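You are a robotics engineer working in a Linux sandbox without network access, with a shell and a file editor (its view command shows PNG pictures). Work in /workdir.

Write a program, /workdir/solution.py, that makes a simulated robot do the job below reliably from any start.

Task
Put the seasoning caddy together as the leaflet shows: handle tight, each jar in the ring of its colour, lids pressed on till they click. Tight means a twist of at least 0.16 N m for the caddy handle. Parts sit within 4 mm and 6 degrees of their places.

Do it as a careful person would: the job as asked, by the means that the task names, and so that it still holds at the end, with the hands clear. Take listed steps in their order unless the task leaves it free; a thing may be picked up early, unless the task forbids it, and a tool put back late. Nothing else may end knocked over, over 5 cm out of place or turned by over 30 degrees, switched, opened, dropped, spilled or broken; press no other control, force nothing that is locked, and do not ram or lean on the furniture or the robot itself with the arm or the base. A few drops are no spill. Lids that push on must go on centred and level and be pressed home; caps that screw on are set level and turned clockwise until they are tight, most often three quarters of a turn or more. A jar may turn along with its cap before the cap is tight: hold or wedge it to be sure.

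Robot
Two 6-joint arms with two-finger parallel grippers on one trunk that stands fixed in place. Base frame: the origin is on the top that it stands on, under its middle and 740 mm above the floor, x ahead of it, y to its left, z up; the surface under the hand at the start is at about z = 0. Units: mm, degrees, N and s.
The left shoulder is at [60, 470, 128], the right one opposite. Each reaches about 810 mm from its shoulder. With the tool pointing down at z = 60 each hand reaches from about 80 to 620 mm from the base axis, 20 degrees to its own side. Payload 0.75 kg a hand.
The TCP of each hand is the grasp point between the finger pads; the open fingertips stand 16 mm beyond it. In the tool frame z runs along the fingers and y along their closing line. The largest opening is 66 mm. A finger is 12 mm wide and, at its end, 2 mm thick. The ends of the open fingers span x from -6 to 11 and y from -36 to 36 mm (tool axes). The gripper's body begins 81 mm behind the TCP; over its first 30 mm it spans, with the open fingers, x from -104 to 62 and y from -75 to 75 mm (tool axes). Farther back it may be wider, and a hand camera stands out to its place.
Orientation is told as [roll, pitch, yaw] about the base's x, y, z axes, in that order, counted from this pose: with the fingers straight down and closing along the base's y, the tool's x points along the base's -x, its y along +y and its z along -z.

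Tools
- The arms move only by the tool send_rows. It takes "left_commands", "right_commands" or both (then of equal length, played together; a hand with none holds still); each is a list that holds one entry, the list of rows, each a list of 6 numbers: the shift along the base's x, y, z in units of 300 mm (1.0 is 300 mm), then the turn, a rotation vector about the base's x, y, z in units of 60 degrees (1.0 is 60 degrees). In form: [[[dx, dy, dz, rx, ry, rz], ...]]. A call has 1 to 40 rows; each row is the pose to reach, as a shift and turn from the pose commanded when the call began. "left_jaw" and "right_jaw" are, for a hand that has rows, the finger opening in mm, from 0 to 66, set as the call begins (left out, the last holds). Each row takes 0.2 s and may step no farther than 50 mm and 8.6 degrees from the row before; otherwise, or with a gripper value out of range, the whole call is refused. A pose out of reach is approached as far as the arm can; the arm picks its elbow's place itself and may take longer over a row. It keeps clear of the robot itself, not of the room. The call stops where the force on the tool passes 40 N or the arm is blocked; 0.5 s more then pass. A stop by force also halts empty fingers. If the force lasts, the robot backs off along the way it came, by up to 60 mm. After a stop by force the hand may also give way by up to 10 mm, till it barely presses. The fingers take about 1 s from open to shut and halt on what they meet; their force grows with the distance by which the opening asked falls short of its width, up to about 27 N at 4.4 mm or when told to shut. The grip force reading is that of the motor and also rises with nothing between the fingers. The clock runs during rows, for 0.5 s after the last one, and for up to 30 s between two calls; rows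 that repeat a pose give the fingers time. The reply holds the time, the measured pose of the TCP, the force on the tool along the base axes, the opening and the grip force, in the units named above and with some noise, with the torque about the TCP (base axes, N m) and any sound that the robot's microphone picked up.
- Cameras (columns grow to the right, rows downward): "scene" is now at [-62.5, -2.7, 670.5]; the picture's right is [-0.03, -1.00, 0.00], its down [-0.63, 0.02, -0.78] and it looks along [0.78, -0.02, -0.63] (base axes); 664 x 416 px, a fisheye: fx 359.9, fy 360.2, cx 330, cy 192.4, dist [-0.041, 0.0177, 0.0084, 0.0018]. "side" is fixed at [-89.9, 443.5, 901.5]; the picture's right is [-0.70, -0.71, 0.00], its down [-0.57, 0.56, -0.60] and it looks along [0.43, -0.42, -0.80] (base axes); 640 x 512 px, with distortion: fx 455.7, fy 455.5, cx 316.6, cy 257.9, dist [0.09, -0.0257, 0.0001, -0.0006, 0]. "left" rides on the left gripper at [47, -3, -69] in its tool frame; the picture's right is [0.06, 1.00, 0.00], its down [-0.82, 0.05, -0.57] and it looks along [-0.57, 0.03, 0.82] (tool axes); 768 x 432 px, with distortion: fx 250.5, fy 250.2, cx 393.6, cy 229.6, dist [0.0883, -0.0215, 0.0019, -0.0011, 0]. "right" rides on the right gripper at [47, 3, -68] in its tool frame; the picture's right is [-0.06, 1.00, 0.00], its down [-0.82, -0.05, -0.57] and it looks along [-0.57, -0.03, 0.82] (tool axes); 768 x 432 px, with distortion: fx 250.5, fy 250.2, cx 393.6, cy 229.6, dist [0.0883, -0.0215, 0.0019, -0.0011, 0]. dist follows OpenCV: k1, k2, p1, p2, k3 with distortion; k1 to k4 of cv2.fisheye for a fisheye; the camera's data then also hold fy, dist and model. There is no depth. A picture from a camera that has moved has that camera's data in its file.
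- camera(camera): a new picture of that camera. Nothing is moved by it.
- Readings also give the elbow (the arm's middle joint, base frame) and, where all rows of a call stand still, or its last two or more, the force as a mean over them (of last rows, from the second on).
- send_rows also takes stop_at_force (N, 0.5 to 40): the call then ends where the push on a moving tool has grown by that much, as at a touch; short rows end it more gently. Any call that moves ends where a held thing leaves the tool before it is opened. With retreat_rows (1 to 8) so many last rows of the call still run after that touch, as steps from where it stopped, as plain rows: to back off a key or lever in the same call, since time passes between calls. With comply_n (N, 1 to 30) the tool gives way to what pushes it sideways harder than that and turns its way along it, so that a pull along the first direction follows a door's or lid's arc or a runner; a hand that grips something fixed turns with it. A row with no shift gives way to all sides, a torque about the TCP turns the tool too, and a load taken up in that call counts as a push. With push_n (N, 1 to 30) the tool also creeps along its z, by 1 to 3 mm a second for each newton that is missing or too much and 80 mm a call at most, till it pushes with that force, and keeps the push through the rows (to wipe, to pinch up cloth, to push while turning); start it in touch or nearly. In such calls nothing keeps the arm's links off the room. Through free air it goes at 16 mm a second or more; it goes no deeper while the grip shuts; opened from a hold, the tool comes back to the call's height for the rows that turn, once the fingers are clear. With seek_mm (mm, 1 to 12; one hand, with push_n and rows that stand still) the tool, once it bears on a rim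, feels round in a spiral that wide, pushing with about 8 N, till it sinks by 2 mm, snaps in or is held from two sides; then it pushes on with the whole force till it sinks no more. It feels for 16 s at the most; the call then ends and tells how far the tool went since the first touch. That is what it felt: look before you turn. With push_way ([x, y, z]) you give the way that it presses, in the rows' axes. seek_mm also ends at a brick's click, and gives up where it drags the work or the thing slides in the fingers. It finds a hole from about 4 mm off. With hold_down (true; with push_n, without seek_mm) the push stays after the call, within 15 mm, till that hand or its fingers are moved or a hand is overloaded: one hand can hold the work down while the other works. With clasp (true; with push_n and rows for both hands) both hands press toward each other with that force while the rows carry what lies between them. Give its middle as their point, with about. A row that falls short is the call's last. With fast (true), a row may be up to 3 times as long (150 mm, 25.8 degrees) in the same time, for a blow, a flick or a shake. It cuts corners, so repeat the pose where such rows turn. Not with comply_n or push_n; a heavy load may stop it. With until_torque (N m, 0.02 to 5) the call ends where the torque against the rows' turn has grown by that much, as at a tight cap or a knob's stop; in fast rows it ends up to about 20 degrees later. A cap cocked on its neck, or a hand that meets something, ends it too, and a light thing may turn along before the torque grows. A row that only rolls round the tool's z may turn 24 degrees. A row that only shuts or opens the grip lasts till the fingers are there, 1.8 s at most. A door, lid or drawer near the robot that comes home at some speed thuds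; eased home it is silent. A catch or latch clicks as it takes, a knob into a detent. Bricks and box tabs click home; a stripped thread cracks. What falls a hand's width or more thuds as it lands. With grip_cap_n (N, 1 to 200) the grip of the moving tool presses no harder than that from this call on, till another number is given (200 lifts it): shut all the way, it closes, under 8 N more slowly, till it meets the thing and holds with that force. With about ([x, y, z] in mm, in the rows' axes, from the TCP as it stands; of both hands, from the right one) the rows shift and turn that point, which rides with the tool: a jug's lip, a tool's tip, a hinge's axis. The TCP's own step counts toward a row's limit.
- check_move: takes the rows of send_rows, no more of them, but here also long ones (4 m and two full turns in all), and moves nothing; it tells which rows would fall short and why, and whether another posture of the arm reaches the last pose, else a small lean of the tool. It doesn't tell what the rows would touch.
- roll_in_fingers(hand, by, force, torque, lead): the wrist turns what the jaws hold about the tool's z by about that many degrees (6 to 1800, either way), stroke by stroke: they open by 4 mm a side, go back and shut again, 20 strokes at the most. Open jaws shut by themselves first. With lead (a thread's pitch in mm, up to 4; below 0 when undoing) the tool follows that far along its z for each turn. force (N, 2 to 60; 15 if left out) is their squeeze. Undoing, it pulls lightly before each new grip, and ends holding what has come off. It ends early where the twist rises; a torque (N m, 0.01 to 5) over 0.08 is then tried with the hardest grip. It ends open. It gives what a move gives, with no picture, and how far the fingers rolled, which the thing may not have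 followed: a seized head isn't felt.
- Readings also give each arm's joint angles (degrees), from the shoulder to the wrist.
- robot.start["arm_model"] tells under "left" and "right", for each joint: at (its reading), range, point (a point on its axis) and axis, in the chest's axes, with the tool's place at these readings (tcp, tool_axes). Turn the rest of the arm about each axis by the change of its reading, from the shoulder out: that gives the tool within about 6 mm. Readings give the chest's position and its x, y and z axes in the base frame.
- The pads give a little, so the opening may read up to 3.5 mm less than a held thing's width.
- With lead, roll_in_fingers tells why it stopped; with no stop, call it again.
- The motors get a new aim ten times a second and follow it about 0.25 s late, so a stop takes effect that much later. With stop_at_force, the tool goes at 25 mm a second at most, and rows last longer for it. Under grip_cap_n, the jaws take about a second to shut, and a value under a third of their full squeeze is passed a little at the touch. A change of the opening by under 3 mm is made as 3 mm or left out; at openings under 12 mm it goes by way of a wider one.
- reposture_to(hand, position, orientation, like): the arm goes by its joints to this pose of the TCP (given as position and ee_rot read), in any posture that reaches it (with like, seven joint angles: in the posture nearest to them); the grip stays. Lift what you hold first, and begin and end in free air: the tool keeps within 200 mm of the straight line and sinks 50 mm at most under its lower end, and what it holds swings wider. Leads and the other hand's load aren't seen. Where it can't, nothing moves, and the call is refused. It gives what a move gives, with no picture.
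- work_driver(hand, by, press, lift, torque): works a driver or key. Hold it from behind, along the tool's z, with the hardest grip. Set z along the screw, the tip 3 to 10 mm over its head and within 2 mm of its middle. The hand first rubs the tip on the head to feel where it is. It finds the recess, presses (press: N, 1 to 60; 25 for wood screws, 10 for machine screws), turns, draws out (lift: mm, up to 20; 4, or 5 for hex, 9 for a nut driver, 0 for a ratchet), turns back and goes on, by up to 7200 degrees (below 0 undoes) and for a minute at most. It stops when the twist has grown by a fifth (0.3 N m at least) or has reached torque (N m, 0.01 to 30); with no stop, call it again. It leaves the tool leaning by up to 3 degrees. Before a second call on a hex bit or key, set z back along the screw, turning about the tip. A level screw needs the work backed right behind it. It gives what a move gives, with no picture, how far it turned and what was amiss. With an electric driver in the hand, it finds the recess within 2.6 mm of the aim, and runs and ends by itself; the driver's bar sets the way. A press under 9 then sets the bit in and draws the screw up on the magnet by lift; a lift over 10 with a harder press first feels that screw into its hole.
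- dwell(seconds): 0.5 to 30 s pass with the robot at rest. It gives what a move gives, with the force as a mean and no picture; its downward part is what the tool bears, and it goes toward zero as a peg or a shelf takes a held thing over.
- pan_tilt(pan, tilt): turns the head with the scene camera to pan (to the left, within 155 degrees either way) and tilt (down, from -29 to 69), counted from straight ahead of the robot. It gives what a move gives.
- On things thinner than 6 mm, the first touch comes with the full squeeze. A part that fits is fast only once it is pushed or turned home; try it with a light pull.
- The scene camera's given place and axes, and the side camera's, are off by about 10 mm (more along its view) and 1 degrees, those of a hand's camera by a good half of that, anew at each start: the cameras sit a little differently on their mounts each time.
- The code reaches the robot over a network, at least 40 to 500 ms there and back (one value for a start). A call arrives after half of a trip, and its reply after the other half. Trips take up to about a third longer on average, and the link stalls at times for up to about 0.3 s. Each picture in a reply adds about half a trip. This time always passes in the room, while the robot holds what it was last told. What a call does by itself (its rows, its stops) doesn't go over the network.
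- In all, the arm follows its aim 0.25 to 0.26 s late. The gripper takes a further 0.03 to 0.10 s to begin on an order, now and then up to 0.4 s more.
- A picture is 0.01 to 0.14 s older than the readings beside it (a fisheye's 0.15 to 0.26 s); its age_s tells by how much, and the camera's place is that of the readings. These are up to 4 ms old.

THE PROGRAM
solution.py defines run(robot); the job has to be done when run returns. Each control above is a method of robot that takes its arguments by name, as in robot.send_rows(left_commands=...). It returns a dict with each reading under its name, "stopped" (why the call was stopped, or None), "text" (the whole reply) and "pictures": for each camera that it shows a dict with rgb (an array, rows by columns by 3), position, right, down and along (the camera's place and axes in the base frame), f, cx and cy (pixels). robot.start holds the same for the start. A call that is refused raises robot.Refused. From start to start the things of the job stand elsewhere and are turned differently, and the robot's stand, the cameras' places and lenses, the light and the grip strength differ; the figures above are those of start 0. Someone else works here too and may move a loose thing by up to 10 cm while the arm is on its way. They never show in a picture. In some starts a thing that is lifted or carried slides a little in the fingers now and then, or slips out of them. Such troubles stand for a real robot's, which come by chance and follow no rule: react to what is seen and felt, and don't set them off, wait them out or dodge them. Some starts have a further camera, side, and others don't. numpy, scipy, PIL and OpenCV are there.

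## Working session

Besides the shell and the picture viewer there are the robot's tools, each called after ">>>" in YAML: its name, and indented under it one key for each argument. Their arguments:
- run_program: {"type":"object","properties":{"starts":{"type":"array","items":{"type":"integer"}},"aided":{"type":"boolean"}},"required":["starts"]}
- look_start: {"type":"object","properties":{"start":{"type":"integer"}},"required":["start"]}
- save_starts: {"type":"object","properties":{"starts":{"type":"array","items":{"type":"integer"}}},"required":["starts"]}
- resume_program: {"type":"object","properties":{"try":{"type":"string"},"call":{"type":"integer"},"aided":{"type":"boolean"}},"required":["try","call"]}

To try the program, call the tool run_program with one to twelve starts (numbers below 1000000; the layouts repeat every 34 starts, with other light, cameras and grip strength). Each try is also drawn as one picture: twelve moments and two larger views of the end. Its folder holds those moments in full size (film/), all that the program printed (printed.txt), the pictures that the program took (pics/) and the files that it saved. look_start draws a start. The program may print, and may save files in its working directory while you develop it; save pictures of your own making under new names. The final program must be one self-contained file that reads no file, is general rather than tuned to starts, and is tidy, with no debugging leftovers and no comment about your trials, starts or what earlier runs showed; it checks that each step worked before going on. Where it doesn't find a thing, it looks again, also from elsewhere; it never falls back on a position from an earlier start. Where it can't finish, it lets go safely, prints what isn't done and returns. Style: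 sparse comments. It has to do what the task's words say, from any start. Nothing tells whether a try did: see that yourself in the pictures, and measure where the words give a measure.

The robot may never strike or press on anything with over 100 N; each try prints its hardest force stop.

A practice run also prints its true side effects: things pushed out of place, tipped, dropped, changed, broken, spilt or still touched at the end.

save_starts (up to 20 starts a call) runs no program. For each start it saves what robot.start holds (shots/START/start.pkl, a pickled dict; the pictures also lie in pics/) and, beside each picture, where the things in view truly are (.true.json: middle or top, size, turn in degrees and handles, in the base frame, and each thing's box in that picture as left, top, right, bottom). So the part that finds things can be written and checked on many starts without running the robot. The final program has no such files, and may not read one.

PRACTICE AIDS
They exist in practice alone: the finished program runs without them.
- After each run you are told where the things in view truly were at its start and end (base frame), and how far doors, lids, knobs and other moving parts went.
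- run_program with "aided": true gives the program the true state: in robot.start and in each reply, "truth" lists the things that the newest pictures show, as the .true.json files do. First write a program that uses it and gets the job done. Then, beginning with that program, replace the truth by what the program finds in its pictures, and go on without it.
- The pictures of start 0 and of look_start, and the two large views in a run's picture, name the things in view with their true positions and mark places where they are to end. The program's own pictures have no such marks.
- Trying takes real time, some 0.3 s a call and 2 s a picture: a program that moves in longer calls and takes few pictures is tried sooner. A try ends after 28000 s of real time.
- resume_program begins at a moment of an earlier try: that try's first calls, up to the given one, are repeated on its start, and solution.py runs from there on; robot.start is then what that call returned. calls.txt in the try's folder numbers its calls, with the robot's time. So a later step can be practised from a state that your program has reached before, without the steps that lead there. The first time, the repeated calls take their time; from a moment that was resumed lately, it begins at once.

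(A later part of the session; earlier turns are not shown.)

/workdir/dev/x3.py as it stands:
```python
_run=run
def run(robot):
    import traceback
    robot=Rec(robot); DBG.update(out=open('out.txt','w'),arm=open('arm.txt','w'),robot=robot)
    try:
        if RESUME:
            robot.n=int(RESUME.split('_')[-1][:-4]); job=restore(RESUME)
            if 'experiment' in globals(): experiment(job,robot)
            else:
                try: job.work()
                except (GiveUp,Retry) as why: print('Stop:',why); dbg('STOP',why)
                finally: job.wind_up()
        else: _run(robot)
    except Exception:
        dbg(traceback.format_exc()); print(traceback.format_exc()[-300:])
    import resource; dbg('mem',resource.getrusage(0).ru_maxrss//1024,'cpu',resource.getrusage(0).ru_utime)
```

```bash
cd /workdir && cat src/g_cell* src/f_room* src/e_rig*
```

```text
# ---------------------------------------------------------------- moving about

def bent(path, lack):
    """A path, bent at random away from where it lacks room."""
    dice, now, steps = np.random.default_rng(0), lack(path), np.arange(len(path))
    for _ in range(150):
        if now.max() < 1:
            break
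        at, width = dice.choice(steps, p=now / now.sum()), dice.integers(4, 25)
        bump = np.interp(steps, [max(at - width, -1), at, min(at + width, steps[-1])], [0, 1, 0])
        trial, new = shifted(path, bump[:, None] * dice.normal(0, 4 + now[at] / 2, 3)), now.copy()
        new[bump > 0] = lack(trial[bump > 0])
        if norm(new) < norm(now):
            path, now = trial, new
    return path


class Cell:
    """The arms and the things around them."""

    def __init__(self, robot):
        self.robot = robot
        self.arms = [Arm(robot, "left"), Arm(robot, "right")]
        self.things = [Thing(TRUNK, np.eye(4))] + [Thing(ARM_FOOT, flat(*arm.shoulder[:2])) for arm in self.arms]
        self.floor = 150.0  # hands and loads cross the table above this

    def all_of(self, *kinds):
        return [thing for thing in self.things if thing.kind in kinds]

    def other(self, arm):
        return self.arms[arm is self.arms[0]]

    @staticmethod
    def rest_of(arm):
        return arm.shoulder * [0, 0.87, 0] + [290, 0, 250]

    @staticmethod
    def balls(arm, width):
        if not arm.load:
            return hand_balls(width)
        return np.vstack([hand_balls(width), np.pad(carry(arm.grip, arm.load.kind.skin), ((0, 0), (0, 1)))])

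    def room(self, arm, T, balls, without=()):
        things = [thing for thing in self.things if thing not in without and thing is not arm.load]
        return clearance(arm, T, balls, things + [Thing(IDLE_HAND, flat(*self.rest_of(self.other(arm))))])

    def ways(self, arm, here, goal, balls):
        """Ways from one pose to another, the lowest first, each as a list of legs."""
        hang = max(T[2, 3] - np.min(carry(T, balls[:, :3])[:, 2] - balls[:, 3]) for T in (here, goal))
        step = apart(goal, here)
        if norm(step[:2]) < 30 and norm(step[3:]) < 20:
            yield [straight(here, goal, 20)]
        for rise in (0, 25, 50, 80, 120, 160):
            height = max(here[2, 3], goal[2, 3], self.floor + hang) + rise
            for pull in (0, 70, 140):
                up, over = (arm.within_reach(shifted(T, (height - T[2, 3]) * UP), pull) for T in (here, goal))
                yield [straight(here, up, 28), arm.route(up, over), straight(over, goal, 28)]

    def travel(self, arm, goal, jaw=None):
        """Takes the hand over whatever is in the way to a pose."""
        self.park(self.other(arm))
        arm.parked = False
        ends, balls = np.array([arm.tool, goal]), self.balls(arm, max(arm.width, jaw or 0))
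        end_room, end_slack = np.minimum(self.room(arm, ends, balls), 10), min(arm.slack(ends).min(), 0)

        def lack(path):
            """By how much each pose is too near to something or too far for the arm."""
            away = [norm(path[:, :2, 3] - T[:2, 3]) + norm(apart(path, T)[:, 3:]) for T in ends]
            wanted = np.minimum(np.min(end_room[:, None] - 2.5 + 0.2 * np.array(away), 0), 18)
            return np.maximum(wanted - self.room(arm, path, balls), 0) + 3 * np.maximum(end_slack - 1.5 - arm.slack(path), 0)

        tried = []
        for legs in self.ways(arm, *ends, balls):
            rows = np.concatenate([np.concatenate([leg, leg[-1:][:len(leg) > 1]]) for leg in legs])
            path = np.concatenate([straight(A, B, 12) for A, B in zip([ends[0], *rows], rows)])
            tried.append((norm(lack(path)), path))
            if tried[-1][0] == 0:
                break
        else:
            paths = [bent(path, lack) for _, path in sorted(tried, key=lambda entry: entry[0])[:3]]
            rows = min(paths, key=lambda path: lack(path).max())
            dbg('  bent', arm.side, goal[:3, 3], min(t[0] for t in tried), np.array([lack(path).max() for path in paths]))  #DBG
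            if lack(rows).max() > 10:
                raise Retry("no free way for the hand")
        arm.follow(rows, jaw=jaw)

    def park(self, arm):
        if arm.parked:
            return
        other = self.other(arm)
        other.parked, was = True, other.parked
        options = pose(tool_turn(np.arange(-180, 180, 20)), self.rest_of(arm))
        fit = (arm.slack(options) > 0) & (self.room(arm, options, hand_balls(66)) > 20)
        try:
            self.travel(arm, options[np.argmin(np.abs(arm.joints(options)[:, 5] - np.clip(arm.q[5], -60, 60)) + 1000 * ~fit)])
            arm.parked = True
        finally:
            other.parked = was

    def shoot(self, arm):
        reply = self.robot.camera(camera=arm.side)
        DBG['truth'] = reply.get('truth')  #DBG
        return View(reply["pictures"][arm.side], arm)

    def vantages(self, arm, target, distance, pitches=(-40, -25, -10, 5, 20, 35), rolls=(-20, 0, 20)):
        """Free poses from which the camera has the target above the fingers."""
        R = tool_turn(*np.array(list(itertools.product(range(-180, 180, 15), pitches, rolls)), float).T)
        T = pose(R, target - R @ carry(arm.mount(), distance * unit([0, -0.5, 1])))
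        T = T[(arm.slack(T) > 4) & (T[:, 2, 3] > self.floor + 15)]
        return T[self.room(arm, T, hand_balls(66)) > 20] if len(T) else T

    def look(self, target, distance=260.0, aside=(0, 0), arms=None):
        """A picture of a place, from above it or from some way aside, by the hand that is better placed."""
        best = (np.inf, None, None)
        for arm in arms or self.arms:
            T = self.vantages(arm, target, distance)
            if len(T):
                q = arm.joints(T)
                cost = norm((T @ arm.mount())[:, :2, 3] - target[:2] - aside) / 3 + 0.15 * np.abs(q[:, 5] - arm.q[5]) + 15 * arm.parked
                if cost.min() < best[0]:
                    best = (cost.min(), arm, T[cost.argmin()])
        _, arm, T = best
        if not arm:
            return []
        try:
            self.travel(arm, T, None if arm.load else 66)
        except Retry:
            return []
        return [self.shoot(arm)]


# ---------------------------------------------------------------- room to move

FINGER_BALLS = np.array([(x, y, z, r) for z, y, r, xs in (
    (15.2, 1.3, 1.3, (-0.5, 3.5, 7.5)), (9, 2.7, 2.2, (-2, 3, 8)), (2, 4.5, 3.3, (-3.5, 2.5, 8.5)), (-8, 7.5, 5, (-5.5, 1.5, 8.5)),
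    (-20, 11, 8, (-8, 0, 9)), (-35, 15, 12, (-11, 9)), (-52, 19, 16, (-13, 9)), (-70, 23, 20, (-13, 13))) for x in xs])
BODY_BALLS = np.array([(x, y, -98, 21) for x in (-14, 14) for y in (-60, -36, -12, 12, 36, 60)]
                      + [(-84, 0, -115, 38), (-45, 0, -130, 24), (52, 0, -78, 17), (0, 0, -135, 38), (0, 0, -170, 38), (0, 0, -200, 40)])


def hand_balls(width):
    finger = FINGER_BALLS + [0, width / 2, 0, 0]
    return np.vstack([finger, finger * [1, -1, 1, 1], BODY_BALLS])


def gaps(things, centres, most=40.0):
    """The distance of each point from the nearest thing or the table, up to a limit."""
    least = np.minimum(centres[..., 2], most)
    for thing in things:
        solids = thing.kind.solids
        local = carry(inverse(thing.pose), centres)
        near = ((local > thing.kind.low - most) & (local < thing.kind.high + most)).all(-1)
        if near.any():
            corner = solids[:, 6]
            d = np.abs(local[near][:, None] - solids[:, :3]) - solids[:, 3:6]
            d = np.stack([box_distance(d[..., :2] + corner[:, None]) - corner, d[..., 2]], -1)
            least[near] = np.minimum(least[near], box_distance(d).min(-1))
    return least


def tops(things, points):
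    """The height of what lies under these points: the table, a mat or a board."""
    heights = np.zeros(points.shape[:-1])
    for thing in things:
        if thing.kind in (MAT, RACK, BASE, PLATE):
            board = thing.kind.solids[0]
            inside = (np.abs(carry(inverse(thing.pose), points)[..., :2] - board[:2]) < board[3:5]).all(-1)
            heights = np.maximum(heights, inside * round(thing.pose[2, 3] + board[2] + board[5]))
    return heights


def box_distance(d):
    return norm(np.maximum(d, 0)) + np.minimum(d.max(-1), 0)


def foot_room(arm, T, width):
    """How far the hand stays from the zone around the arm's foot, by the robot's own readings."""
    balls = hand_balls(width)
    centres = np.maximum(carry(forward(arm.joints(T)), balls[:, :3]) + arm.shoulder * UP, [-1e4, -1e4, 40])
    return np.min(gaps([Thing(FOOT_ZONE, np.eye(4))], centres, 60.0) - balls[:, 3], -1)


def clearance(arm, T, balls, things):
    """How far the arm and these balls of the tool's frame stay from the things at each pose, up to 25 mm."""
    q = arm.joints(T)
    upper = spin(2, q[:, 0]) @ spin(1, q[:, 1])
    elbow = arm.shoulder + carry(pose(upper), [(0, 0, UPPER_RISE), (ELBOW_SET, 0, UPPER_RISE)])
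    fore = (upper @ spin(1, np.maximum(q[:, 2], 12)))[:, None, :, 2]
    forearm = carry(T, [(0, 0, -WRIST_TO_TCP)]) - fore * np.array([45, 90, 135, 180])[:, None]
    centres = np.concatenate([carry(T, balls[:, :3]), forearm, elbow], 1)
    return np.minimum((gaps(things, centres, 65.0) - np.r_[balls[:, 3], [40] * 4, 18, 35]).min(1), 25)


# ---------------------------------------------------------------- things, and the calibration on them

class Thing:
    def __init__(self, kind, pose):
        self.kind, self.pose, self.name = kind, pose, kind.name
        self.done, self.seat, self.colour, self.tint, self.mark, self.score = False, None, None, None, None, 0.0

    @property
    def middle(self):
        return carry(self.pose, self.kind.middle)


class Seat:
    """A place for a thing on another, or on the table. The thing enters it from some height on, if it is within the play."""

    def __init__(self, on, local, entry=0.0, play=1.5, colour=None):
        self.on, self.local, self.entry, self.play = on, local, entry, play
        self.colour, self.thing = colour, None

    @property
    def pose(self):
        return self.on.pose @ self.local if self.on else self.local

    def holds(self, thing):
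        """Whether a thing sits here as it should."""
        kind, M = thing.kind, inverse(self.pose) @ thing.pose
        off = carry(M, kind.middle) - kind.middle
        lean = abs(wrap(lean_of(M), 180 if kind is SPACER else 360))
        turned = abs(yaw_of(M)) > {PLATE: 10, SPOON: 4}.get(kind, 180)
        return norm(off[:2]) < 4.5 and abs(off[2]) < 6 and lean < 8 and not turned and self.colour in (None, thing.colour)


class Rig:
    """Calibrates the arms on sightings of level things that stand still."""

    FLOOR = np.diag([0.15, 0.15, 0.15, 0.05, 0.05, 0.05]) ** 2

    def __init__(self, arms):
        self.arms, self.marks, self.heights, self.sightings = arms, [], [], {}
        self.strain = None  # how badly each sighting fits

    def mark(self, M):
        self.marks.append(np.r_[M[:3, 3], yaw_of(M)])
        self.heights.append(M[2, 3])
        return len(self.marks) - 1

    def place_of(self, mark):
        return flat(*self.marks[mark])

    def add(self, view, mark, fit):
        noise = np.linalg.inv(fit.information + 1e-3 * np.eye(6)) + self.FLOOR
        self.sightings[id(view), mark] = (self.arms.index(view.arm), view.q, mark, inverse(view.pose) @ fit.pose,
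                                          np.linalg.cholesky(np.linalg.inv(noise)).T)

    def forget(self, view, mark):
        self.sightings.pop((id(view), mark), None)

    def solve(self, rounds=2):
        side, q, mark, seen, whiten = (np.array(column) for column in zip(*self.sightings.values()))
        n = len(Arm.SPREAD)

        def misfit(x):
            marks, found = x[2 * n:].reshape(-1, 4), np.zeros_like(seen)
            for i, arm in enumerate(self.arms):
                errors = x[i * n:i * n + n]
                found[side == i] = arm.tool_at(q[side == i], errors) @ arm.mount(errors) @ seen[side == i]
            gap = apart(found, pose(spin(2, marks[mark, 3]), marks[mark, :3]))
            return np.r_[(whiten @ gap[..., None]).ravel(), x[:2 * n] / np.tile(Arm.SPREAD, 2), (marks[:, 2] - self.heights) / 0.3]

        x = np.concatenate([arm.errors for arm in self.arms] + self.marks)
        for _ in range(rounds):
            miss = misfit(x)
            J = np.stack([misfit(x + 0.01 * e) - miss for e in np.eye(len(x))], 1) / 0.01
            weight = np.ones(len(miss))
            for _ in range(10):
                step = -np.linalg.solve(J.T @ (J * weight[:, None]) + 1e-4 * np.eye(len(x)), J.T @ (weight * miss))
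                self.strain = np.sum((miss + J @ step)[:6 * len(q)].reshape(-1, 6) ** 2, 1)
                weight[:6 * len(q)] = np.repeat(1 / (1 + self.strain / 15), 6)
            x = x + step
        self.arms[0].errors, self.arms[1].errors, self.marks = x[:n], x[n:2 * n], list(x[2 * n:].reshape(-1, 4))
```

```bash
cd /workdir && cat src/d_shapes* src/c_view*
```

```text
# ---------------------------------------------------------------- shapes

def circle(r, z, x=0.0, y=0.0, gap=2.5):
    count = max(int(2 * np.pi * r / gap), 12)
    a = np.arange(count) * 2 * np.pi / count
    return np.c_[x + r * np.cos(a), y + r * np.sin(a), z + 0 * a, -np.sin(a), np.cos(a), 0 * a]


def stroke(a, b, gap=2.5):
    a, b = np.array(a, float), np.array(b, float)
    count = max(int(norm(b - a) / gap), 1)
    return np.c_[a + (np.arange(count)[:, None] + 0.5) / count * (b - a), np.tile(unit(b - a), (count, 1))]


def square(half, z, x=0.0, y=0.0):
    corners = half * CORNERS + [x, y]
    return [stroke([*a, z], [*b, z], 6) for a, b in zip(corners, np.roll(corners, 1, 0))]


class Shape:
    manner = None
    sight = np.array([1.0, 2, 4, 7, 11, 16, 22, 30, 40, 52, 66])

    def edges(self, eye, coarse=False):
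        """Points and tangents of the edges that show from this eye."""
        lines = self.lines(eye)
        if coarse:
            lines = lines[::len(lines) // 110 + 1]
        ways = unit(eye - lines[:, :3])
        probes = lines[:, None, :3] + ways[:, None] * self.sight[:, None]
        lines = lines[~self.covers(probes).any(1)]
        return lines[:, :3], lines[:, 3:]


class Lathe(Shape):
    """A turned shape: its profile as (radius, height), and the circles that show as edges even off its outline."""

    def __init__(self, profile, rims, at=(0, 0), gap=2.5):
        self.r, self.z = np.array(profile, float).T
        self.at, self.gap = np.r_[at, 0.0], gap
        self.rims = np.vstack([circle(r, z, *at, gap) for r, z in rims])
        normals = np.c_[np.r_[0, np.diff(self.z), 0], np.r_[-1, -np.diff(self.r), 1]]
        self.bends = [(circle(r, z, *at, gap), r, z, normals[i:i + 2]) for i, (r, z) in enumerate(profile) if (r, z) not in rims]

    def lines(self, eye):
        eye, lines = eye - self.at, [self.rims]
        for ring, r, z, normals in self.bends:
            facing = np.outer((ring[:, :2] - self.at[:2]) @ eye[:2] / r - r, normals[:, 0]) + (eye[2] - z) * normals[:, 1]
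            lines.append(ring[facing.prod(1) < 0])
        for r0, r1, z0, z1 in zip(self.r, self.r[1:], self.z, self.z[1:]):
            cosine = (r0 + (eye[2] - z0) * (r1 - r0) / max(z1 - z0, 1e-3)) / (norm(eye[:2]) + 1e-6)
            if z1 - z0 > 0.5 and abs(cosine) < 1:
                gap = self.gap * norm(eye - z0 * UP) / np.sqrt(abs(norm(eye[:2]) ** 2 - r0 ** 2) + 1)
                for a in np.arctan2(eye[1], eye[0]) + np.arccos(cosine) * np.array([1, -1]):
                    way = np.array([np.cos(a), np.sin(a), 0])
                    lines.append(stroke(self.at + r0 * way + z0 * UP, self.at + r1 * way + z1 * UP, gap))
        return np.vstack(lines)

    def covers(self, points):
        points = points - self.at
        return norm(points[..., :2]) < np.interp(points[..., 2], self.z, self.r, 0, 0) - 0.15


class Board(Shape):
    """A board with marks on its top and turned parts that stand on it."""

    def __init__(self, half, low, high, marks=(), posts=()):
        self.half, self.low, self.high, self.posts = half * np.ones(2), low, high, posts
        self.fixed = np.vstack(square(half, low) + square(half, high) + list(marks))

    def lines(self, eye):
        return np.vstack([self.fixed] + [post.lines(eye) for post in self.posts])

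    def covers(self, points):
        height = points[..., 2]
        inside = (np.abs(points[..., :2]) < self.half).all(-1) & (height > self.low) & (height < self.high)
        for post in self.posts:
            inside |= post.covers(points)
        return inside


class Pile(Shape):
    """A thing and some further marks on it, as it shows past the things that stand on it."""

    sight = np.r_[1.0, 2, np.arange(4, 120, 6)]

    def __init__(self, thing, marks, things):
        self.shape, self.pose, self.marks, self.things = thing.kind.shape, thing.pose, marks, things

    def lines(self, eye):
        return np.vstack([self.shape.lines(eye)] + self.marks)

    def covers(self, points):
        return self.shape.covers(points) | (gaps(self.things, carry(self.pose, points), 2.0) < 1.5)


class Spoon(Shape):
    """A stick with half an ellipsoid on top, its hollow toward x. The stick shows from a height on."""

    def __init__(self, shown, r=4.5, top=80, middle=(3.6, 0, 96), half=(7, 10.4, 14.1)):
        self.stick = Lathe([(r, shown), (r, top)], [(r, shown)])
        self.middle, self.half = np.array(middle, float), np.array(half, float)

    def lines(self, eye):
        eye_ = (eye - self.middle) / self.half
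        way, far = unit(eye_), norm(eye_)
        ring = circle(1, 0, gap=0.2).reshape(-1, 2, 3)
        limb = np.sqrt(1 - far ** -2) * ring @ turn(swing(UP, way)).T + [way / far, 0 * way]
        bowl = np.concatenate([np.roll(ring, 1, -1), limb[limb[:, 0, 0] < -0.2]]) * self.half
        return np.vstack([self.stick.lines(eye), np.c_[bowl[:, 0] + self.middle, unit(bowl[:, 1])]])

    def covers(self, points):
        inner = (points - self.middle) / self.half
        return self.stick.covers(points) | (norm(inner) < 0.97) & (inner[..., 0] < 0)


def block(half_x, half_y, low, high, x=0.0, y=0.0, corner=0.0):
    return x, y, (low + high) / 2, half_x, half_y, (high - low) / 2, corner


def drum(r, low, high, x=0.0, y=0.0):
    return block(r, r, low, high, x, y, r)


class Kind:
    """What a thing looks like, at rest and in the hand, and the room it takes."""

    def __init__(self, name, shape, solids, held=None):
        self.name, self.shape, self.held, self.solids = name, shape, held or shape, np.array(solids, float)
        self.low = (self.solids[:, :3] - self.solids[:, 3:6]).min(0)
        self.high = (self.solids[:, :3] + self.solids[:, 3:6]).max(0)
        self.middle = (self.low + self.high) / 2

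    def skin(self):
        """Points over its surface."""
        points = []
        for x, y, z, half_x, half_y, half_z, corner in self.solids:
            rim = circle(half_x, 0, gap=10)[:, :3] if corner == half_x else np.vstack(square((half_x, half_y), 0))[::2, :3]
            points += [rim + [x, y, height] for height in np.linspace(z - half_z, z + half_z, int(half_z / 10) + 2)]
            if half_x > 50:
                points.append(grid(half_x, 18) + [x, y, z - half_z])
        return np.vstack(points)


SIDES = np.array([(1, 0), (0, 1), (-1, 0), (0, -1)], float)
PINS, RINGS, SPOON_HOLES = 80 * CORNERS, 42 * CORNERS, 74 * SIDES
LABELS = [side for corner in CORNERS for side in square((28, 6), 0.2, *corner * [42, 85])]
RACK_HOLES = [(0, y) for y in (-105, -35, 35, 105)]
BOARD_TOP, PLATE_TOP, MAT_TOP = 18.0, 50.0, 10.0
WELL = PLATE_TOP - BOARD_TOP

BASE = Kind("base", Board(94.7, 4.2, 16.6, posts=[Lathe([(2.9, 18), (2.9, 52), (1.8, 54)], [(2.9, 18.2), (1.8, 54)], c) for c in PINS]
                          + [Lathe([(7.9, 18), (7.9, 44), (2.9, 44), (2.9, 60), (1.9, 62)],
                                   [(7.8, 18), (7.9, 44), (2.8, 44.4), (1.9, 62)])]),
            [block(95, 95, 0, 18), drum(8, 0, 44), drum(3, 0, 62)] + [drum(3, 0, 54, *c) for c in PINS])
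PLATE = Kind("plate", Board(93, -6, 0, [circle(r, 0.25, *c, 5) for c in RINGS for r in (27.1, 34)] + [circle(3.9, 0)]
                            + [circle(4.05, 0, *c) for c in PINS] + [circle(5.6, 0, *c) for c in SPOON_HOLES]),
             [block(93, 93, -6, 0)] + [drum(8, -26, 0, *c) for c in SPOON_HOLES])
SPACER = Kind("spacer", Lathe([(7.9, 0), (7.9, 26)], [(7.9, 0), (7.9, 26), (4.3, 0), (4.3, 26)], gap=1.5), [drum(8, 0, 26)])
HANDLE = Kind("handle", Lathe([(8.9, 0), (8.9, 14), (5.9, 22.5), (5.9, 60.3), (13.7, 68.8), (13.7, 90), (10, 93.3)],
                              [(8.9, 0)]),
              [drum(9, 0, 18), drum(6, 0, 70), drum(14, 64, 94)])
JAR = Kind("jar", Lathe([(25.7, 1.5), (25.7, 50)], [(25.7, 1.5), (25.7, 50), (25.9, 66)]), [drum(26.5, 0, 66)],
           Lathe([(25.7, 1.5), (25.7, 50)], [(25.7, 1.5), (25.7, 50), (25.9, 66), (22.7, 66)]))
LID = Kind("lid", Lathe([(22, 0), (22, 6), (26, 6), (26, 11), (8.8, 11), (8.8, 23.5), (7, 26)],
                        [(26, 6), (26, 11), (8.8, 11), (8.8, 23.5)]),
           [drum(26.5, 0, 12), drum(9, 0, 26)])
SPOON = Kind("spoon", Spoon(29), [drum(4.5, 0, 85), block(4.5, 10.5, 82, 110, corner=4)],
             Lathe([(4.5, 0), (4.5, 40)], [(4.5, 0)], gap=1.0))
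FALLEN = Kind("fallen spoon", Spoon(0), [drum(4.5, 0, 85), drum(10.5, 84, 110)], SPOON.held)
JAR.shape.manner = JAR.held.manner = "smooth"
RACK = Kind("rack", Board((14, 125), 10, 37, [circle(5.6, 37, *c) for c in RACK_HOLES] + square((125, 158), MAT_TOP, -95)),
            [block(125, 158, 0, MAT_TOP, -95), block(14, 125, 0, 37)])
MAT = Kind("mat", Board((125, 145), 0, MAT_TOP), [block(125, 145, 0, MAT_TOP)] + [drum(2.5, 0, 22, x, 115) for x in range(-98, 99, 49)])
LEAFLET = Kind("leaflet", Board((148.5, 210.7), -0.5, 0), [block(151, 213, -120, 0)])
LEAFLET_LEAN = flat(0, 0, 6) @ pose(spin(1, -60)) @ flat(148.5, 0)
WALLS = Kind("walls", None, [block(100, 2000, 0, 2000, 305), block(2000, 100, 0, 2000, y=-745), block(300, 100, 0, 2000, y=900)])
TRUNK = Kind("trunk", None, [drum(55, 0, 45), drum(45, 0, 300, -10), drum(90, 250, 800, -60)])
IDLE_HAND = Kind("idle hand", None, [drum(45, -20, 400), drum(115, 65, 400)])
ARM_FOOT = Kind("arm's foot", None, [drum(106, 0, 80), drum(72, 0, 170)])
FOOT_ZONE = Kind("zone that an arm shuns", None, [block(110, 110, 0, 82, corner=90), drum(78, 0, 170)])


# ---------------------------------------------------------------- pictures

FINGER_RIM = np.array([(-29, 200, -60), (-29, 7.9, -60), (-1.7, 0.3, 16.5), (8.7, 0, 16.5), (20.6, 30, -46), (22.5, 200, -46)])


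def camera_pose(picture):
    R = Rotation.from_matrix(np.c_[picture["right"], picture["down"], picture["along"]]).as_matrix()
    return pose(R, picture["position"])


def sample(image, uv):
    """Interpolated values at pixel places of any shape."""
    spots = np.ascontiguousarray(uv, np.float32).reshape(-1, 2)
    count = len(spots)
    spots = np.concatenate([spots, np.zeros((1024 - count % 1024, 2), np.float32)]).reshape(-1, 1024, 2)
    values = cv2.remap(image, spots, None, cv2.INTER_LINEAR, borderMode=cv2.BORDER_REPLICATE)
    return values.reshape((-1,) + image.shape[2:])[:count].reshape(uv.shape[:-1] + image.shape[2:])


class View:
    """A picture and its camera. A hand camera's pose follows the arm's calibration."""

    def __init__(self, picture, arm=None):
        self.picture, self.arm = picture, arm
        self.stand = camera_pose(picture)
        self.grains = {}
        if arm:
            self.q = backward(shifted(self.stand @ inverse(arm.lens), -arm.shoulder))
            self.width = arm.width
        self.unmask()

    @property
    def pose(self):
        return self.arm.tool_at(self.q) @ self.arm.mount() if self.arm else self.stand

    def pixels(self, points):
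        """Pixel places of points in the camera's frame."""
        p, k = self.picture, self.picture["dist"]
        depth = np.maximum(points[..., 2], 1e-3)
        x, y = points[..., 0] / depth, points[..., 1] / depth
        r2 = x * x + y * y + 1e-12
        if p["model"] == "fisheye":
            t = np.arctan(np.sqrt(r2))
            t2 = np.minimum(t * t, 1.5)
            gain = t * (1 + t2 * (k[0] + t2 * (k[1] + t2 * (k[2] + t2 * k[3])))) / np.sqrt(r2)
            u, v = x * gain, y * gain
        else:
            t2 = np.minimum(r2, 3.2)
            gain = 1 + t2 * (k[0] + t2 * (k[1] + t2 * k[4]))
            near = t2 / r2
            u = x * gain + near * (2 * k[2] * x * y + k[3] * (r2 + 2 * x * x))
            v = y * gain + near * (2 * k[3] * x * y + k[2] * (r2 + 2 * y * y))
        return np.clip(np.stack([p["f"] * u + p["cx"], p["fy"] * v + p["cy"]], -1), -3000, 3000)

    def project(self, points):
        return self.pixels(carry(inverse(self.pose), points))

    def ground(self, uv, z):
        """Where the rays through these pixels meet a level plane."""
        uv = np.asarray(uv, float)
        rays = np.zeros(uv.shape[:-1] + (3,)) + UP
        for _ in range(12):
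            gain = 1 + np.sum(rays[..., :2] ** 2, -1, keepdims=True) * (self.picture["model"] == "fisheye")
            rays[..., :2] += 0.85 * gain * (uv - self.pixels(rays)) / self.picture["f"]
        C = self.pose
        rays = rays @ C[:3, :3].T
        return C[:3, 3] + rays * (z - C[2, 3]) / np.minimum(rays[..., 2:], -1e-3)

    def sees(self, uv):
        rows, columns = self.free.shape
        return self.free[np.clip(uv[..., 1].astype(int), 0, rows - 1), np.clip(uv[..., 0].astype(int), 0, columns - 1)] > 0

    def hide(self, outline, margin=3):
        """Masks a polygon of pixel places."""
        outline = [np.round(outline).astype(np.int32)]
        cv2.fillPoly(self.free, outline, 0)
        cv2.polylines(self.free, outline, True, 0, 2 * margin)

    def hide_thing(self, kind, M):
        local = carry(inverse(self.pose) @ M, kind.skin)
        if (local[:, 2] > 10).any():
            self.hide(cv2.convexHull(self.pixels(local[local[:, 2] > 10]).astype(np.float32))[:, 0])

    def hide_edges(self, shape, M):
        T = inverse(self.pose) @ M
        for uv in self.pixels(carry(T, shape.edges(inverse(T)[:3, 3])[0])):
            self.hide(uv[None], 3)

    def unmask(self):
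        self.free = np.zeros(self.picture["rgb"].shape[:2], np.uint8)
        self.free[4:-4, 4:-4] = 1
        if self.arm:
            rim = np.vstack([np.linspace(a, b, 12) for a, b in zip(FINGER_RIM, FINGER_RIM[1:])]) + [0, self.width / 2, 0]
            for side in (1, -1):
                self.hide(self.pixels(carry(inverse(self.arm.mount()), rim * [1, side, 1])))

    def despeckled(self):
        size = 9 if self.arm else 3
        return cv2.medianBlur(cv2.medianBlur(self.picture["rgb"], size), size)

    def yellowness(self):
        return cv2.GaussianBlur(np.log(np.maximum(self.image()[..., 1] - self.image()[..., 2], 0) + 15), (0, 0), 1)

    @functools.lru_cache(6)
    def image(self, manner=None):
        """The picture, softened; in the manner "smooth" it is rid of speckles."""
        rgb = self.despeckled if manner == "smooth" else self.picture["rgb"]
        return cv2.GaussianBlur(rgb.astype(np.float32), (0, 0), 0.7)

    def grain(self, uv, manner, blur):
        """The way that edges run at these pixels, as the cosine and sine of twice their normal's angle."""
        shrink = 2 if blur > 2 else 1
        if (manner, blur) not in self.grains:
            soft = cv2.GaussianBlur(40 * np.log(self.image(manner) + 25), (0, 0), blur)
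            gx, gy = (cv2.Sobel(soft, -1, *way)[::shrink, ::shrink] * (blur + 0.7) / 8 for way in ((1, 0), (0, 1)))
            xx, xy, yy = (cv2.transform(g, np.ones((1, 3))) for g in (gx * gx, gx * gy, gy * gy))
            self.grains[manner, blur] = (128 + 127 * cv2.merge([xx - yy, 2 * xy]) / (xx + yy + 3)[..., None]).round().astype(np.uint8)
        return (sample(self.grains[manner, blur], uv / shrink).astype(np.float32) - 128) / 127

    def tint(self, points, manner=None):
        """The logarithms of red to green and of green to blue at these points."""
        uv = self.project(points)
        tint = -np.diff(np.log(sample(self.image(manner), uv) + 8))
        return np.where(self.sees(uv)[..., None], tint, np.nan)


def traced(view, T, points, tangents):
    """Pixel places and normals of edge points at pose T in the camera's frame."""
    uv = view.pixels(carry(T, points))
    along = unit(view.pixels(carry(T, points + 0.2 * tangents)) - uv)
    return uv, along[..., ::-1] * [1, -1]


def find_edges(image, uv, normals, reach):
    """For each point, the offset along its normal and the strength of the likeliest edge."""
    steps = np.arange(-reach - 1, reach + 1.01, 0.5)
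    spots = uv[:, None] + steps[:, None] * normals[:, None]
    aside = 1.2 * normals[:, None, ::-1] * [1, -1]
    profile = sample(image, np.stack([spots - aside, spots, spots + aside])).mean(0)
    rise = 40 * norm(profile[:, 2:] - profile[:, :-2]) / (profile.mean((1, 2))[:, None] + 25)
    steps = steps[1:-1]
    peak = (rise[:, 1:-1] >= rise[:, :-2]) & (rise[:, 1:-1] > rise[:, 2:])
    merit = peak * np.sqrt(rise[:, 1:-1]) * np.exp(-(steps[1:-1] / reach) ** 2)
    i, j = np.arange(len(uv)), merit.argmax(1) + 1
    a, b, c = rise[i, j - 1], rise[i, j], rise[i, j + 1]
    return steps[j] + 0.5 * np.clip(0.5 * (a - c) / (a - 2 * b + c - 1e-9), -1, 1), b * (merit.max(1) > 0)


class Fit:
    """The pose of a shape, fitted to the edges in some views. Spread is the prior on its twist in a frame."""

    def __init__(self, shape, M, views, spread, reaches=(5, 3, 2, 1.5), frame=None, prior=None):
        prior, cameras = M if prior is None else prior, [view.pose for view in views]
        A = np.eye(6)
        if frame is not None:
            A[:3, 3:] = np.radians(np.cross(np.eye(3), frame[:3, 3] - M[:3, 3]).T)
            A = np.kron(np.eye(2), frame[:3, :3].T) @ A
        stiffness = A.T @ (A / np.square(spread)[:, None])
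        for reach in reaches:
            rows = [self.measure(shape, M, view, C, reach) for view, C in zip(views, cameras)]
            J, offsets, strength = (np.concatenate(part) for part in zip(*rows))
            step = np.zeros(6)
            for scale in (0.6, 0.4, 0.3, 0.25):
                miss = offsets - J @ step
                weight = np.clip(strength / 2.5 - 0.2, 0, 1) / (1 + (miss / (scale * reach)) ** 2) ** 2 / 0.5 ** 2
                self.information = J.T @ (J * weight[:, None])
                step = np.linalg.solve(self.information + stiffness, J.T @ (weight * offsets) - stiffness @ apart(M, prior))
            M = pose(turn(step[3:]) @ M[:3, :3], M[:3, 3] + step[:3])
        self.pose, self.count, self.support = M, len(miss), np.sum((np.abs(miss) < 0.6) * np.clip(strength - 0.5, 0, 1))
        self.share = self.support / (self.count + 3)

    @staticmethod
    def measure(shape, M, view, C, reach):
        T = inverse(C) @ M
        points, tangents = shape.edges(inverse(T)[:3, 3])
        uv, normals = traced(view, T, points, tangents)
        seen = view.sees(uv) & view.sees(uv + reach * normals) & view.sees(uv - reach * normals)
        points, uv, normals = points[seen], uv[seen], normals[seen]
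        pull = np.einsum("anb,nb->na", view.pixels(carry(T, points) + 0.1 * C[:3, None, :3]) - uv, normals) / 0.1
        J = np.c_[pull, np.radians(np.cross(points @ M[:3, :3].T, pull))]
        return (J,) + find_edges(view.image(shape.manner), uv, normals, reach)


def outline_score(shape, M, shifts, view, blur):
    """How well edges run along the shape's outline at each shift of its pose, and the share in sight."""
    C = view.pose
    T = inverse(C) @ M
    points, tangents = shape.edges(inverse(T)[:3, 3], coarse=True)
    normals = traced(view, T, points, tangents)[1]
    uv = view.pixels((carry(T, points) + (shifts @ C[:3, :3])[:, None]).astype(np.float32))
    nx, ny = normals.T.astype(np.float32)
    grain, seen = view.grain(uv, shape.manner, blur), view.sees(uv)
    return np.mean(seen * (grain[..., 0] * (nx * nx - ny * ny) + grain[..., 1] * 2 * nx * ny), 1), seen.mean(1)


def grid(half, step):
    line = np.arange(-(half // step), half // step + 1) * step
    return np.array([(x, y, 0.0) for x in line for y in line])


def peaks(shape, poses, views, shifts, blur, count):
    """The best scores and poses, no two alike, among these poses, each tried at all shifts."""
    score, seen = np.sum([[outline_score(shape, M, shifts, view, blur) for M in poses] for view in views], 0).swapaxes(0, 1)
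    score, best = score / (seen + 0.25), []
    ends = carry(np.array(poses), [(0, 0, 0), (0, 20, 60)])[:, None] + shifts[:, None]
    for _ in range(count):
        i, j = np.unravel_index(score.argmax(), score.shape)
        best.append((score[i, j], shifted(poses[i], shifts[j])))
        score[norm(ends - ends[i, j]).max(-1) < 2.9] = -9
    return best


def search(shape, poses, views, shifts, blur):
    return peaks(shape, poses, views, shifts, blur, 1)[0]


def yellowed(view):
    """The view with yellow stressed, so that a spoon stands out from the plate and its labels."""
    red, green, blue = view.picture["rgb"].astype(np.float32).transpose(2, 0, 1)
    yellow = np.clip(30 + 2.5 * (green - blue), 0, 255)
    return View(dict(view.picture, rgb=np.dstack([yellow, yellow, 60 + red / 2]).astype(np.uint8)), view.arm)


def stick_alone(view, M):
    """The view in the shades that best tell a stick, which points away from the camera, from what lies around its tip."""
    tip, back = view.project(carry(M, [(0, 0, 0), (0, 0, 25)]))
    rgb, around = cv2.GaussianBlur(view.image(), (0, 0), 0.8), grid(24, 2)[:, :2]
    around = around[(around[:, 1] < 4) & (np.abs(around[:, 0]) < 19) & ((np.abs(around[:, 0]) > 13) | (around[:, 1] < -12))]
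    stick = sample(rgb, np.linspace(tip, back, 8)[3:, None] + [(-3, 0), (0, 0), (3, 0)]).reshape(-1, 3)
    ground = sample(rgb, tip + around)
    contrast = stick.mean(0) - ground.mean(0)
    weights = np.linalg.solve(np.cov(stick.T) + np.cov(ground.T) + 2 * np.eye(3), contrast)
    shade = 50 + 150 * np.clip((rgb - ground.mean(0)) @ weights / (contrast @ weights + 1e-6), 0, 1)
    return View(dict(view.picture, rgb=np.dstack([shade] * 3).astype(np.uint8)), view.arm)
```

```bash
cd /workdir && cat src/a_geom* src/b_arm*; cat build.py; cat dev/x25.py
```

```text
"""Assembles the seasoning caddy: spacers, plate, handle, jars, lids, spoons. Units: mm, degrees."""
import functools
import itertools

import cv2
import numpy as np
from scipy.spatial.transform import Rotation

UP = np.array([0.0, 0.0, 1.0])
DOWNWARD = np.diag([-1.0, 1.0, -1.0])
CORNERS = np.array([(1, 1), (-1, 1), (-1, -1), (1, -1)], float)


class Retry(Exception):
    """A step went wrong in a way that a fresh look at the doubted thing may mend."""

    def __init__(self, why, doubted=None):
        super().__init__(why)
        self.doubted = doubted


class GiveUp(Exception):
    """The job can't be finished."""


# ---------------------------------------------------------------- geometry

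def norm(v, axis=-1):
    return np.sqrt(np.sum(np.square(v), axis=axis))


def unit(v):
    v = np.asarray(v, float)
    return v / (norm(v)[..., None] + 1e-12)


def wrap(angle, period=360.0):
    return (angle + period / 2) % period - period / 2


def turn(vector):
    return Rotation.from_rotvec(vector, degrees=True).as_matrix()


def spin(axis, angle):
    """Rotation matrices about one coordinate axis."""
    angle = np.radians(angle)
    R = np.zeros(np.shape(angle) + (3, 3))
    i, j = (axis + 1) % 3, (axis + 2) % 3
    R[..., axis, axis] = 1
    R[..., i, i] = R[..., j, j] = np.cos(angle)
    R[..., j, i] = np.sin(angle)
    R[..., i, j] = -np.sin(angle)
    return R


def swing(a, b):
    """The shortest rotation vector that takes direction a to b."""
    axis = np.cross(a, b)
    if norm(axis) < 1e-9 and np.dot(a, b) < 0:
        return 180 * unit(np.cross(a, [0.6, 0.8, 0.0]))
    return unit(axis) * np.degrees(np.arctan2(norm(axis), np.dot(a, b)))


def pose(R=None, p=(0, 0, 0)):
    R = np.eye(3) if R is None else R
    T = np.zeros(np.broadcast_shapes(R.shape[:-2], np.shape(p)[:-1]) + (4, 4))
    T[..., :3, :3], T[..., :3, 3], T[..., 3, 3] = R, p, 1
    return T


def flat(x, y, z=0.0, yaw=0.0):
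    return pose(spin(2, yaw), (x, y, z))


def inverse(T):
    R = np.swapaxes(T[..., :3, :3], -1, -2)
    return pose(R, -(R @ T[..., :3, 3:])[..., 0])


def carry(T, points):
    return np.asarray(points, float) @ np.swapaxes(T[..., :3, :3], -1, -2) + (
        T[:3, 3] if T.ndim == 2 else T[..., None, :3, 3])


def shifted(T, shift):
    return pose(T[..., :3, :3], T[..., :3, 3] + shift)


def twist(T):
    return np.concatenate([T[..., :3, 3], Rotation.from_matrix(T[..., :3, :3]).as_rotvec(degrees=True)], -1)


def apart(A, B):
    """The shift and the rotation vector that take pose B to A."""
    return np.concatenate([A[..., :3, 3] - B[..., :3, 3], twist(A @ inverse(B))[..., 3:]], -1)


def untwist(x):
    x = np.asarray(x, float)
    return pose(turn(x[..., 3:]), x[..., :3])


def yaw_of(T):
    return np.degrees(np.arctan2(T[..., 1, 0] - T[..., 0, 1], T[..., 0, 0] + T[..., 1, 1]))


def levelled(T):
    return flat(*T[:3, 3], yaw_of(T))


def bearing(v):
    return np.degrees(np.arctan2(v[..., 1], v[..., 0]))


def lean_of(T):
    return np.degrees(np.arccos(np.clip(T[..., 2, 2], -1, 1)))


def tool_turn(yaw, pitch=0.0, roll=0.0):
    """Fingers down; a positive pitch lowers the camera's side of the hand."""
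    return spin(2, yaw) @ spin(1, -np.asarray(pitch, float)) @ spin(0, roll) @ DOWNWARD


# ---------------------------------------------------------------- arms

ELBOW_SET, UPPER_RISE, FOREARM, WRIST_TO_TCP = 59.55, 300.0, 300.0, 199.8
JOINT_LOW = np.array([-170.0, -100, 24, -100, 14, -167])
JOINT_HIGH = np.array([170.0, 67, 174, 100, 122, 167])
JOINT_PLAY = np.array([0.25, 0.54, 0.47, 0.12, 0.13, 0.29])
JOINT_GIVE = np.array([0.4, 0.54, 0.56, 1.0, 1.8, 1.8])  # degrees a N m
BUMP = 12.0  # N, more than the joints' friction shows


def forward(q):
    """The tool's pose from the shoulder for joint angles q."""
    q = np.asarray(q, float)
    upper = spin(2, q[..., 0]) @ spin(1, q[..., 1])
    fore = upper @ spin(1, q[..., 2])
    R = fore @ spin(2, q[..., 3]) @ spin(1, q[..., 4]) @ spin(2, q[..., 5])
    return pose(R, upper @ [ELBOW_SET, 0, UPPER_RISE] + fore[..., 2] * FOREARM + R[..., 2] * WRIST_TO_TCP)


def backward(T):
    """Joint angles for poses from the shoulder; the elbow's is negative beyond reach."""
    wrist = T[..., :3, 3] - T[..., :3, 2] * WRIST_TO_TCP
    out, high = norm(wrist[..., :2]), wrist[..., 2]
    upper, bent = np.hypot(ELBOW_SET, UPPER_RISE), np.arctan2(ELBOW_SET, UPPER_RISE)
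    cosine = (out ** 2 + high ** 2 - upper ** 2 - FOREARM ** 2) / (2 * upper * FOREARM)
    fold = np.arccos(np.clip(cosine, -1, 1))
    lift = np.arctan2(out, high) - np.arctan2(FOREARM * np.sin(fold), upper + FOREARM * np.cos(fold)) - bent
    q0, q1, q2 = bearing(wrist), np.degrees(lift), np.degrees(fold + bent)
    W = np.swapaxes(spin(2, q0) @ spin(1, q1 + q2), -1, -2) @ T[..., :3, :3]
    q5 = np.degrees(np.arctan2(W[..., 2, 1], -W[..., 2, 0]))
    return np.stack([q0, q1, q2 - 500 * np.maximum(cosine - 1, 0), bearing(W[..., :3, 2]), lean_of(W), q5], -1)


def sag(q):
    """By how much the joints' aims must differ from q to bear the arm's weight."""
    upper, fore = np.sin(np.radians([q[..., 1] + 11.2, q[..., 1] + q[..., 2]]))
    tool = forward(q * [0, 1, 1, 1, 1, 1])[..., 0, 2]
    elbow = 0.55 * fore + 0.2 * tool
    return -np.stack([0 * tool, 0.85 * upper + elbow, elbow, 0 * tool, 0.3 * tool, 0 * tool], -1)


def straight(A, B, step=20.0, angle=6.0):
    """Poses along a straight line, without the first."""
    shift, rotation = B[:3, 3] - A[:3, 3], twist(B @ inverse(A))[3:]
    n = int(max(norm(shift) / step, norm(rotation) / angle)) + 1
    t = np.arange(1, n + 1)[:, None] / n
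    return pose(turn(t * rotation) @ A[:3, :3], A[:3, 3] + t * shift)


class Arm:
    """One arm. Poses are true ones: the readings put right by the calibration."""

    SPREAD = np.array([0.8, 0.6, 0.6, 2.5, 2.5, 3.5, 5.0, 4.0, 6.0, 0.6, 0.6, 0.6,
                       1.5, 1.5, 0.5, 0.1, 0.1, 0.1])

    def __init__(self, robot, side):
        self.robot, self.side = robot, side
        start = robot.start
        self.shoulder = np.add(start["arm_model"][side]["point"][1], start["chest position"])
        self.errors = np.zeros(18)  # joint offsets, camera mount, shoulder mount
        self.note(start)
        self.anchor()
        self.lens = inverse(self.read_pose(start)) @ camera_pose(start["pictures"][side])
        self.load, self.grip = None, None  # the thing held, and its pose in the tool's frame
        self.parked, self.clicked = False, False

    def read_pose(self, reply):
        R = Rotation.from_euler("xyz", reply[self.side + "_ee_rot"], degrees=True).as_matrix()
        return pose(R @ DOWNWARD, reply[self.side + "_position"])

    def note(self, reply):
        self.q = backward(shifted(self.read_pose(reply), -self.shoulder))
        self.width, self.force = reply[self.side + "_width"], np.array(reply[self.side + "_contact_force"])
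        self.clock = reply["clock"]  #DBG

    def tool_at(self, q, errors=None):
        errors = self.errors if errors is None else errors
        return shifted(untwist(errors[12:]) @ forward(q + errors[:6]), self.shoulder)

    def mount(self, errors=None):
        errors = self.errors if errors is None else errors
        return pose(turn(errors[9:12]) @ self.lens[:3, :3], self.lens[:3, 3] + errors[6:9])

    @property
    def tool(self):
        return self.tool_at(self.q)

    def joints(self, T):
        q = backward(inverse(untwist(self.errors[12:])) @ shifted(T, -self.shoulder)) - self.errors[:6]
        q[..., 5] = wrap(q[..., 5])
        return q

    def slack(self, T):
        """How many degrees the tightest joint has to spare at these poses."""
        q = self.joints(T)
        return np.minimum(q - JOINT_LOW, JOINT_HIGH - q).min(-1)

    def within_reach(self, T, pull=0.0):
        """The pose, drawn toward the middle of the arm's range as far as needed, and then some."""
        out = (T[:3, 3] - self.shoulder) * [1, 1, 0]
        options = shifted(T, np.arange(0, 200, 5)[:, None] * unit(out) * np.sign(350 - norm(out)))
        return options[min(np.argmax(self.slack(options) > -1) + int(pull / 5), 39)]

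    def route(self, A, B):
        """Poses from A to B by the joints, with a load kept as level as the arm allows."""
        ends = self.joints(np.array([A, B]))
        steps = np.abs(apart(*(self.tool_at(np.linspace(*ends, 13)[part]) for part in (slice(1, 13), slice(12)))))
        t = np.linspace(0, 1, int(12 * max(norm(steps[:, :3]).max() / 44, norm(steps[:, 3:]).max() / 7.6)) + 2)[1:, None]
        path = self.tool_at(ends[0] + t * (ends[1] - ends[0]))
        if self.load:
            axes = path[:, :3, :3] @ self.grip[:3, 2]
            wanted = unit((1 - t) * (A[:3, :3] @ self.grip[:3, 2]) + t * axes[-1])
            righting = np.array([swing(a, b) for a, b in zip(axes, wanted)])
            for share in (1, 0.6, 0.3) if norm(righting).max() < 60 else ():
                level = pose(turn(share * righting) @ path[:, :3, :3], path[:, :3, 3])
                if self.load.kind is JAR or self.slack(level).min() > -1.5:
                    return level
        return path

    def aims_for(self, joints):
        """The aims that lead through these joint angles, each joint aimed ahead by its friction band."""
        last, aims = self.meant, [self.aim]
        lead = self.aim - last - sag(last)
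        for q in joints:
            moves = np.abs(q - last) > 0.04
            lead = np.where(moves, np.sign(q - last) * JOINT_PLAY, lead * [0, 1, 1, 1, 1, 1])
            last = np.where(moves, q, last)
            aim = last + sag(last) + lead
            step = apart(forward(aim), forward(aims[-1]))
            aims += list(np.linspace(aims[-1], aim, int(max(norm(step[:3]) / 47, norm(step[3:]) / 8.2)) + 2)[1:])
        return np.array(aims[1:])

    def send(self, aims, jaw=None, learn=0.0):
        """Plays the aims as rows. A share of the miss, in free air, is put down to the aim lying elsewhere."""
        T, origin = forward(aims), forward(self.aim)
        rows = np.c_[(T[:, :3, 3] - origin[:3, 3]) / 300, twist(T @ inverse(origin))[:, 3:] / 60]
        options = {self.side + "_commands": [rows.round(6).tolist()]}
        if jaw is not None:
            options[self.side + "_jaw"] = float(np.clip(jaw, 0, 66))
        expected = self.q
        for middle in aims - sag(aims):
            expected = np.clip(expected, middle - JOINT_PLAY, middle + JOINT_PLAY)
        try:
            reply = self.robot.send_rows(**options)
        except self.robot.Refused as why:
            raise Retry(f"a move was refused: {why}")
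        self.note(reply)
        self.clicked |= "snap" in reply["text"] or "click" in reply["text"]
        self.aim = aims[-1] + learn * (self.q - expected)
        dbg(self.side, len(rows), 'learn', learn, 'miss', apart(forward(self.q), forward(expected)), 'dq', 10 * (self.q - expected), 'q', self.q, 'F', self.force, 'w', self.width, reply['stopped'] or '', to='arm')  #DBG
        if reply["stopped"] or "out of reach" in reply["text"]:
            self.anchor()
        return reply

    def anchor(self):
        """Takes up the aim anew after the robot has set it by itself."""
        self.aim, self.meant, self.landings = self.q + sag(self.q), self.q, 0

    def run(self, joints, jaw=None, learn=1.0, pressing=False):
        if np.minimum(joints - JOINT_LOW, JOINT_HIGH - joints).min() < -6:
            raise Retry("a pose is out of reach")
        aims, self.meant = self.aims_for(joints), joints[-1]
        if learn == 1:
            self.landings = 0
        for part in np.array_split(aims, (len(aims) + 39) // 40):
            reply = self.send(part, jaw, learn)
            if reply["stopped"] and not pressing:
                raise Retry("the hand was stopped: " + reply["stopped"])
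        return reply

    def follow(self, path, **options):
        return self.run(self.joints(path), **options)

    def rise(self, height, **options):
        goal = self.within_reach(shifted(self.tool, height * UP))
        return self.follow(np.concatenate([straight(self.tool, goal, 15), [goal]]), **options)

    def sink_to(self, T, **options):
        return self.follow(np.concatenate([straight(self.tool_at(self.meant), T, 5), [T]]), learn=0.0, **options)

    def sink(self, depth, **options):
        return self.sink_to(shifted(self.tool_at(self.meant), -depth * UP), **options)

    def roll_to(self, angle):
        """Turns the last joint alone; gives the torque against a clockwise turn."""
        path = np.linspace(self.meant, np.r_[self.meant[:5], angle], int(abs(angle - self.meant[5]) / 8.1) + 2)
        return self.run(path[1:], learn=0.0)[self.side + "_wrist_torque"][2]

    def push(self, force):
        """Presses straight down by so much more: each joint is aimed as far ahead as it gives."""
        levers = (forward(self.q + np.eye(6))[:, 2, 3] - forward(self.q)[2, 3]) * np.degrees(0.001)
        return self.run(np.tile(self.meant - force * levers * JOINT_GIVE, (2, 1)), learn=0.0, pressing=True)

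    def relax(self):
        """Stops pressing, and stays where it is."""
        self.meant, ease = self.q, self.q + sag(self.q)
        return self.send(np.linspace(self.aim, ease, int(np.abs(ease - self.aim).max() / 2) + 2)[1:])

    def set_jaw(self, width):
        return self.send(self.aim[None], width)

    def arrive(self, T, points, within, tries=4, stroke=1.0):
        """Comes down on a pose, always from the same side, till these points of the tool are true to it or it meets something."""
        q = self.joints(T)
        back = self.joints(shifted(T, 12 * UP)) - q
        back = stroke * np.where(back < 0, -1, 1) * np.maximum(np.abs(back), 0.5)
        for attempt in range(tries):
            self.landings += 1
            self.run(q + back * np.array([1, 1, 0.5, 0, 0])[:, None], learn=max(0.9 / self.landings, 0.25))
            miss = carry(self.tool, points) - carry(T, points)
            dbg('    arrive', miss.mean(0), norm(miss[:, :2]).max())  #DBG
            there = norm(miss[:, :2]).max() < within * (1 + 0.15 * attempt) and np.abs(miss[:, 2]).max() < 3
            if there or miss[:, 2].min() > 3 and self.force[2] > BUMP:
                break


# build.py final | build.py dbg [runs/X/ck_N.pkl [dev/experiment.py]]
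import glob,sys,re
src=''.join(open(f).read() for f in sorted(glob.glob('/workdir/src/[a-z]_*.py')))
dbg=open('/workdir/dev/dbg.py').read()
open('/workdir/dev/lib.py','w').write(src+'\n'+dbg)
if len(sys.argv)>1:
    if sys.argv[1]=='final': src=''.join(l for l in src.splitlines(True) if not l.rstrip().endswith('#DBG'))
    else:
        src+='\n'+dbg+'\nimport sys; sys.path.insert(0,"/workdir/dev")\nfrom rec import Rec\nRESUME=%r\n'%('/workdir/'+sys.argv[2] if len(sys.argv)>2 and sys.argv[2]!='-' else None)
        src+=open('/workdir/dev/x3.py').read()+(open(sys.argv[3]).read() if len(sys.argv)>3 else '')
    compile(src,'solution.py','exec')
    open('/workdir/solution.py','w').write(src.rstrip()+'\n')

_fill=Job.fill
def _drop_fill(self,kind,seats):
    if kind is not SPOON: return _fill(self,kind,seats)
    rng=np.random.default_rng(int(abs(self.arms[1].errors).sum()*1e6))
    for seat in seats:
        things=[t for t in self.all_of(SPOON)]
        if not things: break
        thing=things[0]
        takes=self.take_costs(thing); side,choice=np.unravel_index(takes.argmin(),takes.shape); arm=self.arms[side]
        try:
            self.take(arm,thing,GRIPS[SPOON].holds[choice])
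            a=carry(arm.tool@arm.grip,np.zeros(3)); b=seat.pose[:3,3]; u=rng.uniform(-.15,1.1); t=np.clip(u,0.02,1)
            p=a+t*(b-a)+np.r_[rng.normal(0,5,2),0]; p[2]=85 if t<1 else 52
            if norm(p[:2]-self.base.pose[:2,3])<110 and t<1: p[2]=125
            T=shifted(arm.tool,p-a)
            if t==1: T=shifted(seat.pose@inverse(arm.grip),np.r_[6*unit(rng.normal(0,1,2)),35])
            try: self.travel(arm,T)
            except Retry as why: dbg('no way',why)
            p=carry(arm.tool@arm.grip,np.zeros(3)); arm.load=None
            arm.follow(straight(arm.tool,shifted(arm.tool,unit((b-a)*[1,1,0])*(40 if t<1 else 0)+25*UP),12),jaw=30)
            arm.rise(30)
            self.things.remove(thing); thing.pose=flat(*p[:2],30); thing.seat=None; self.lost.append(thing)
            dbg('DROP',u,p)
            self.look_about(p); dbg('LOOKED',[(x['centre'],x['tilt'],x['yaw']) for x in (DBG['truth']['things'] if isinstance(DBG['truth'],dict) else DBG['truth']) if x['name'].endswith('spoon')])
        except Retry as why:
            dbg('RETRY',why); self.recover(why.doubted)
    checkpoint(self)
    raise GiveUp('dropped all')
Job.fill=_drop_fill
Job.wind_up=lambda self:None
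```

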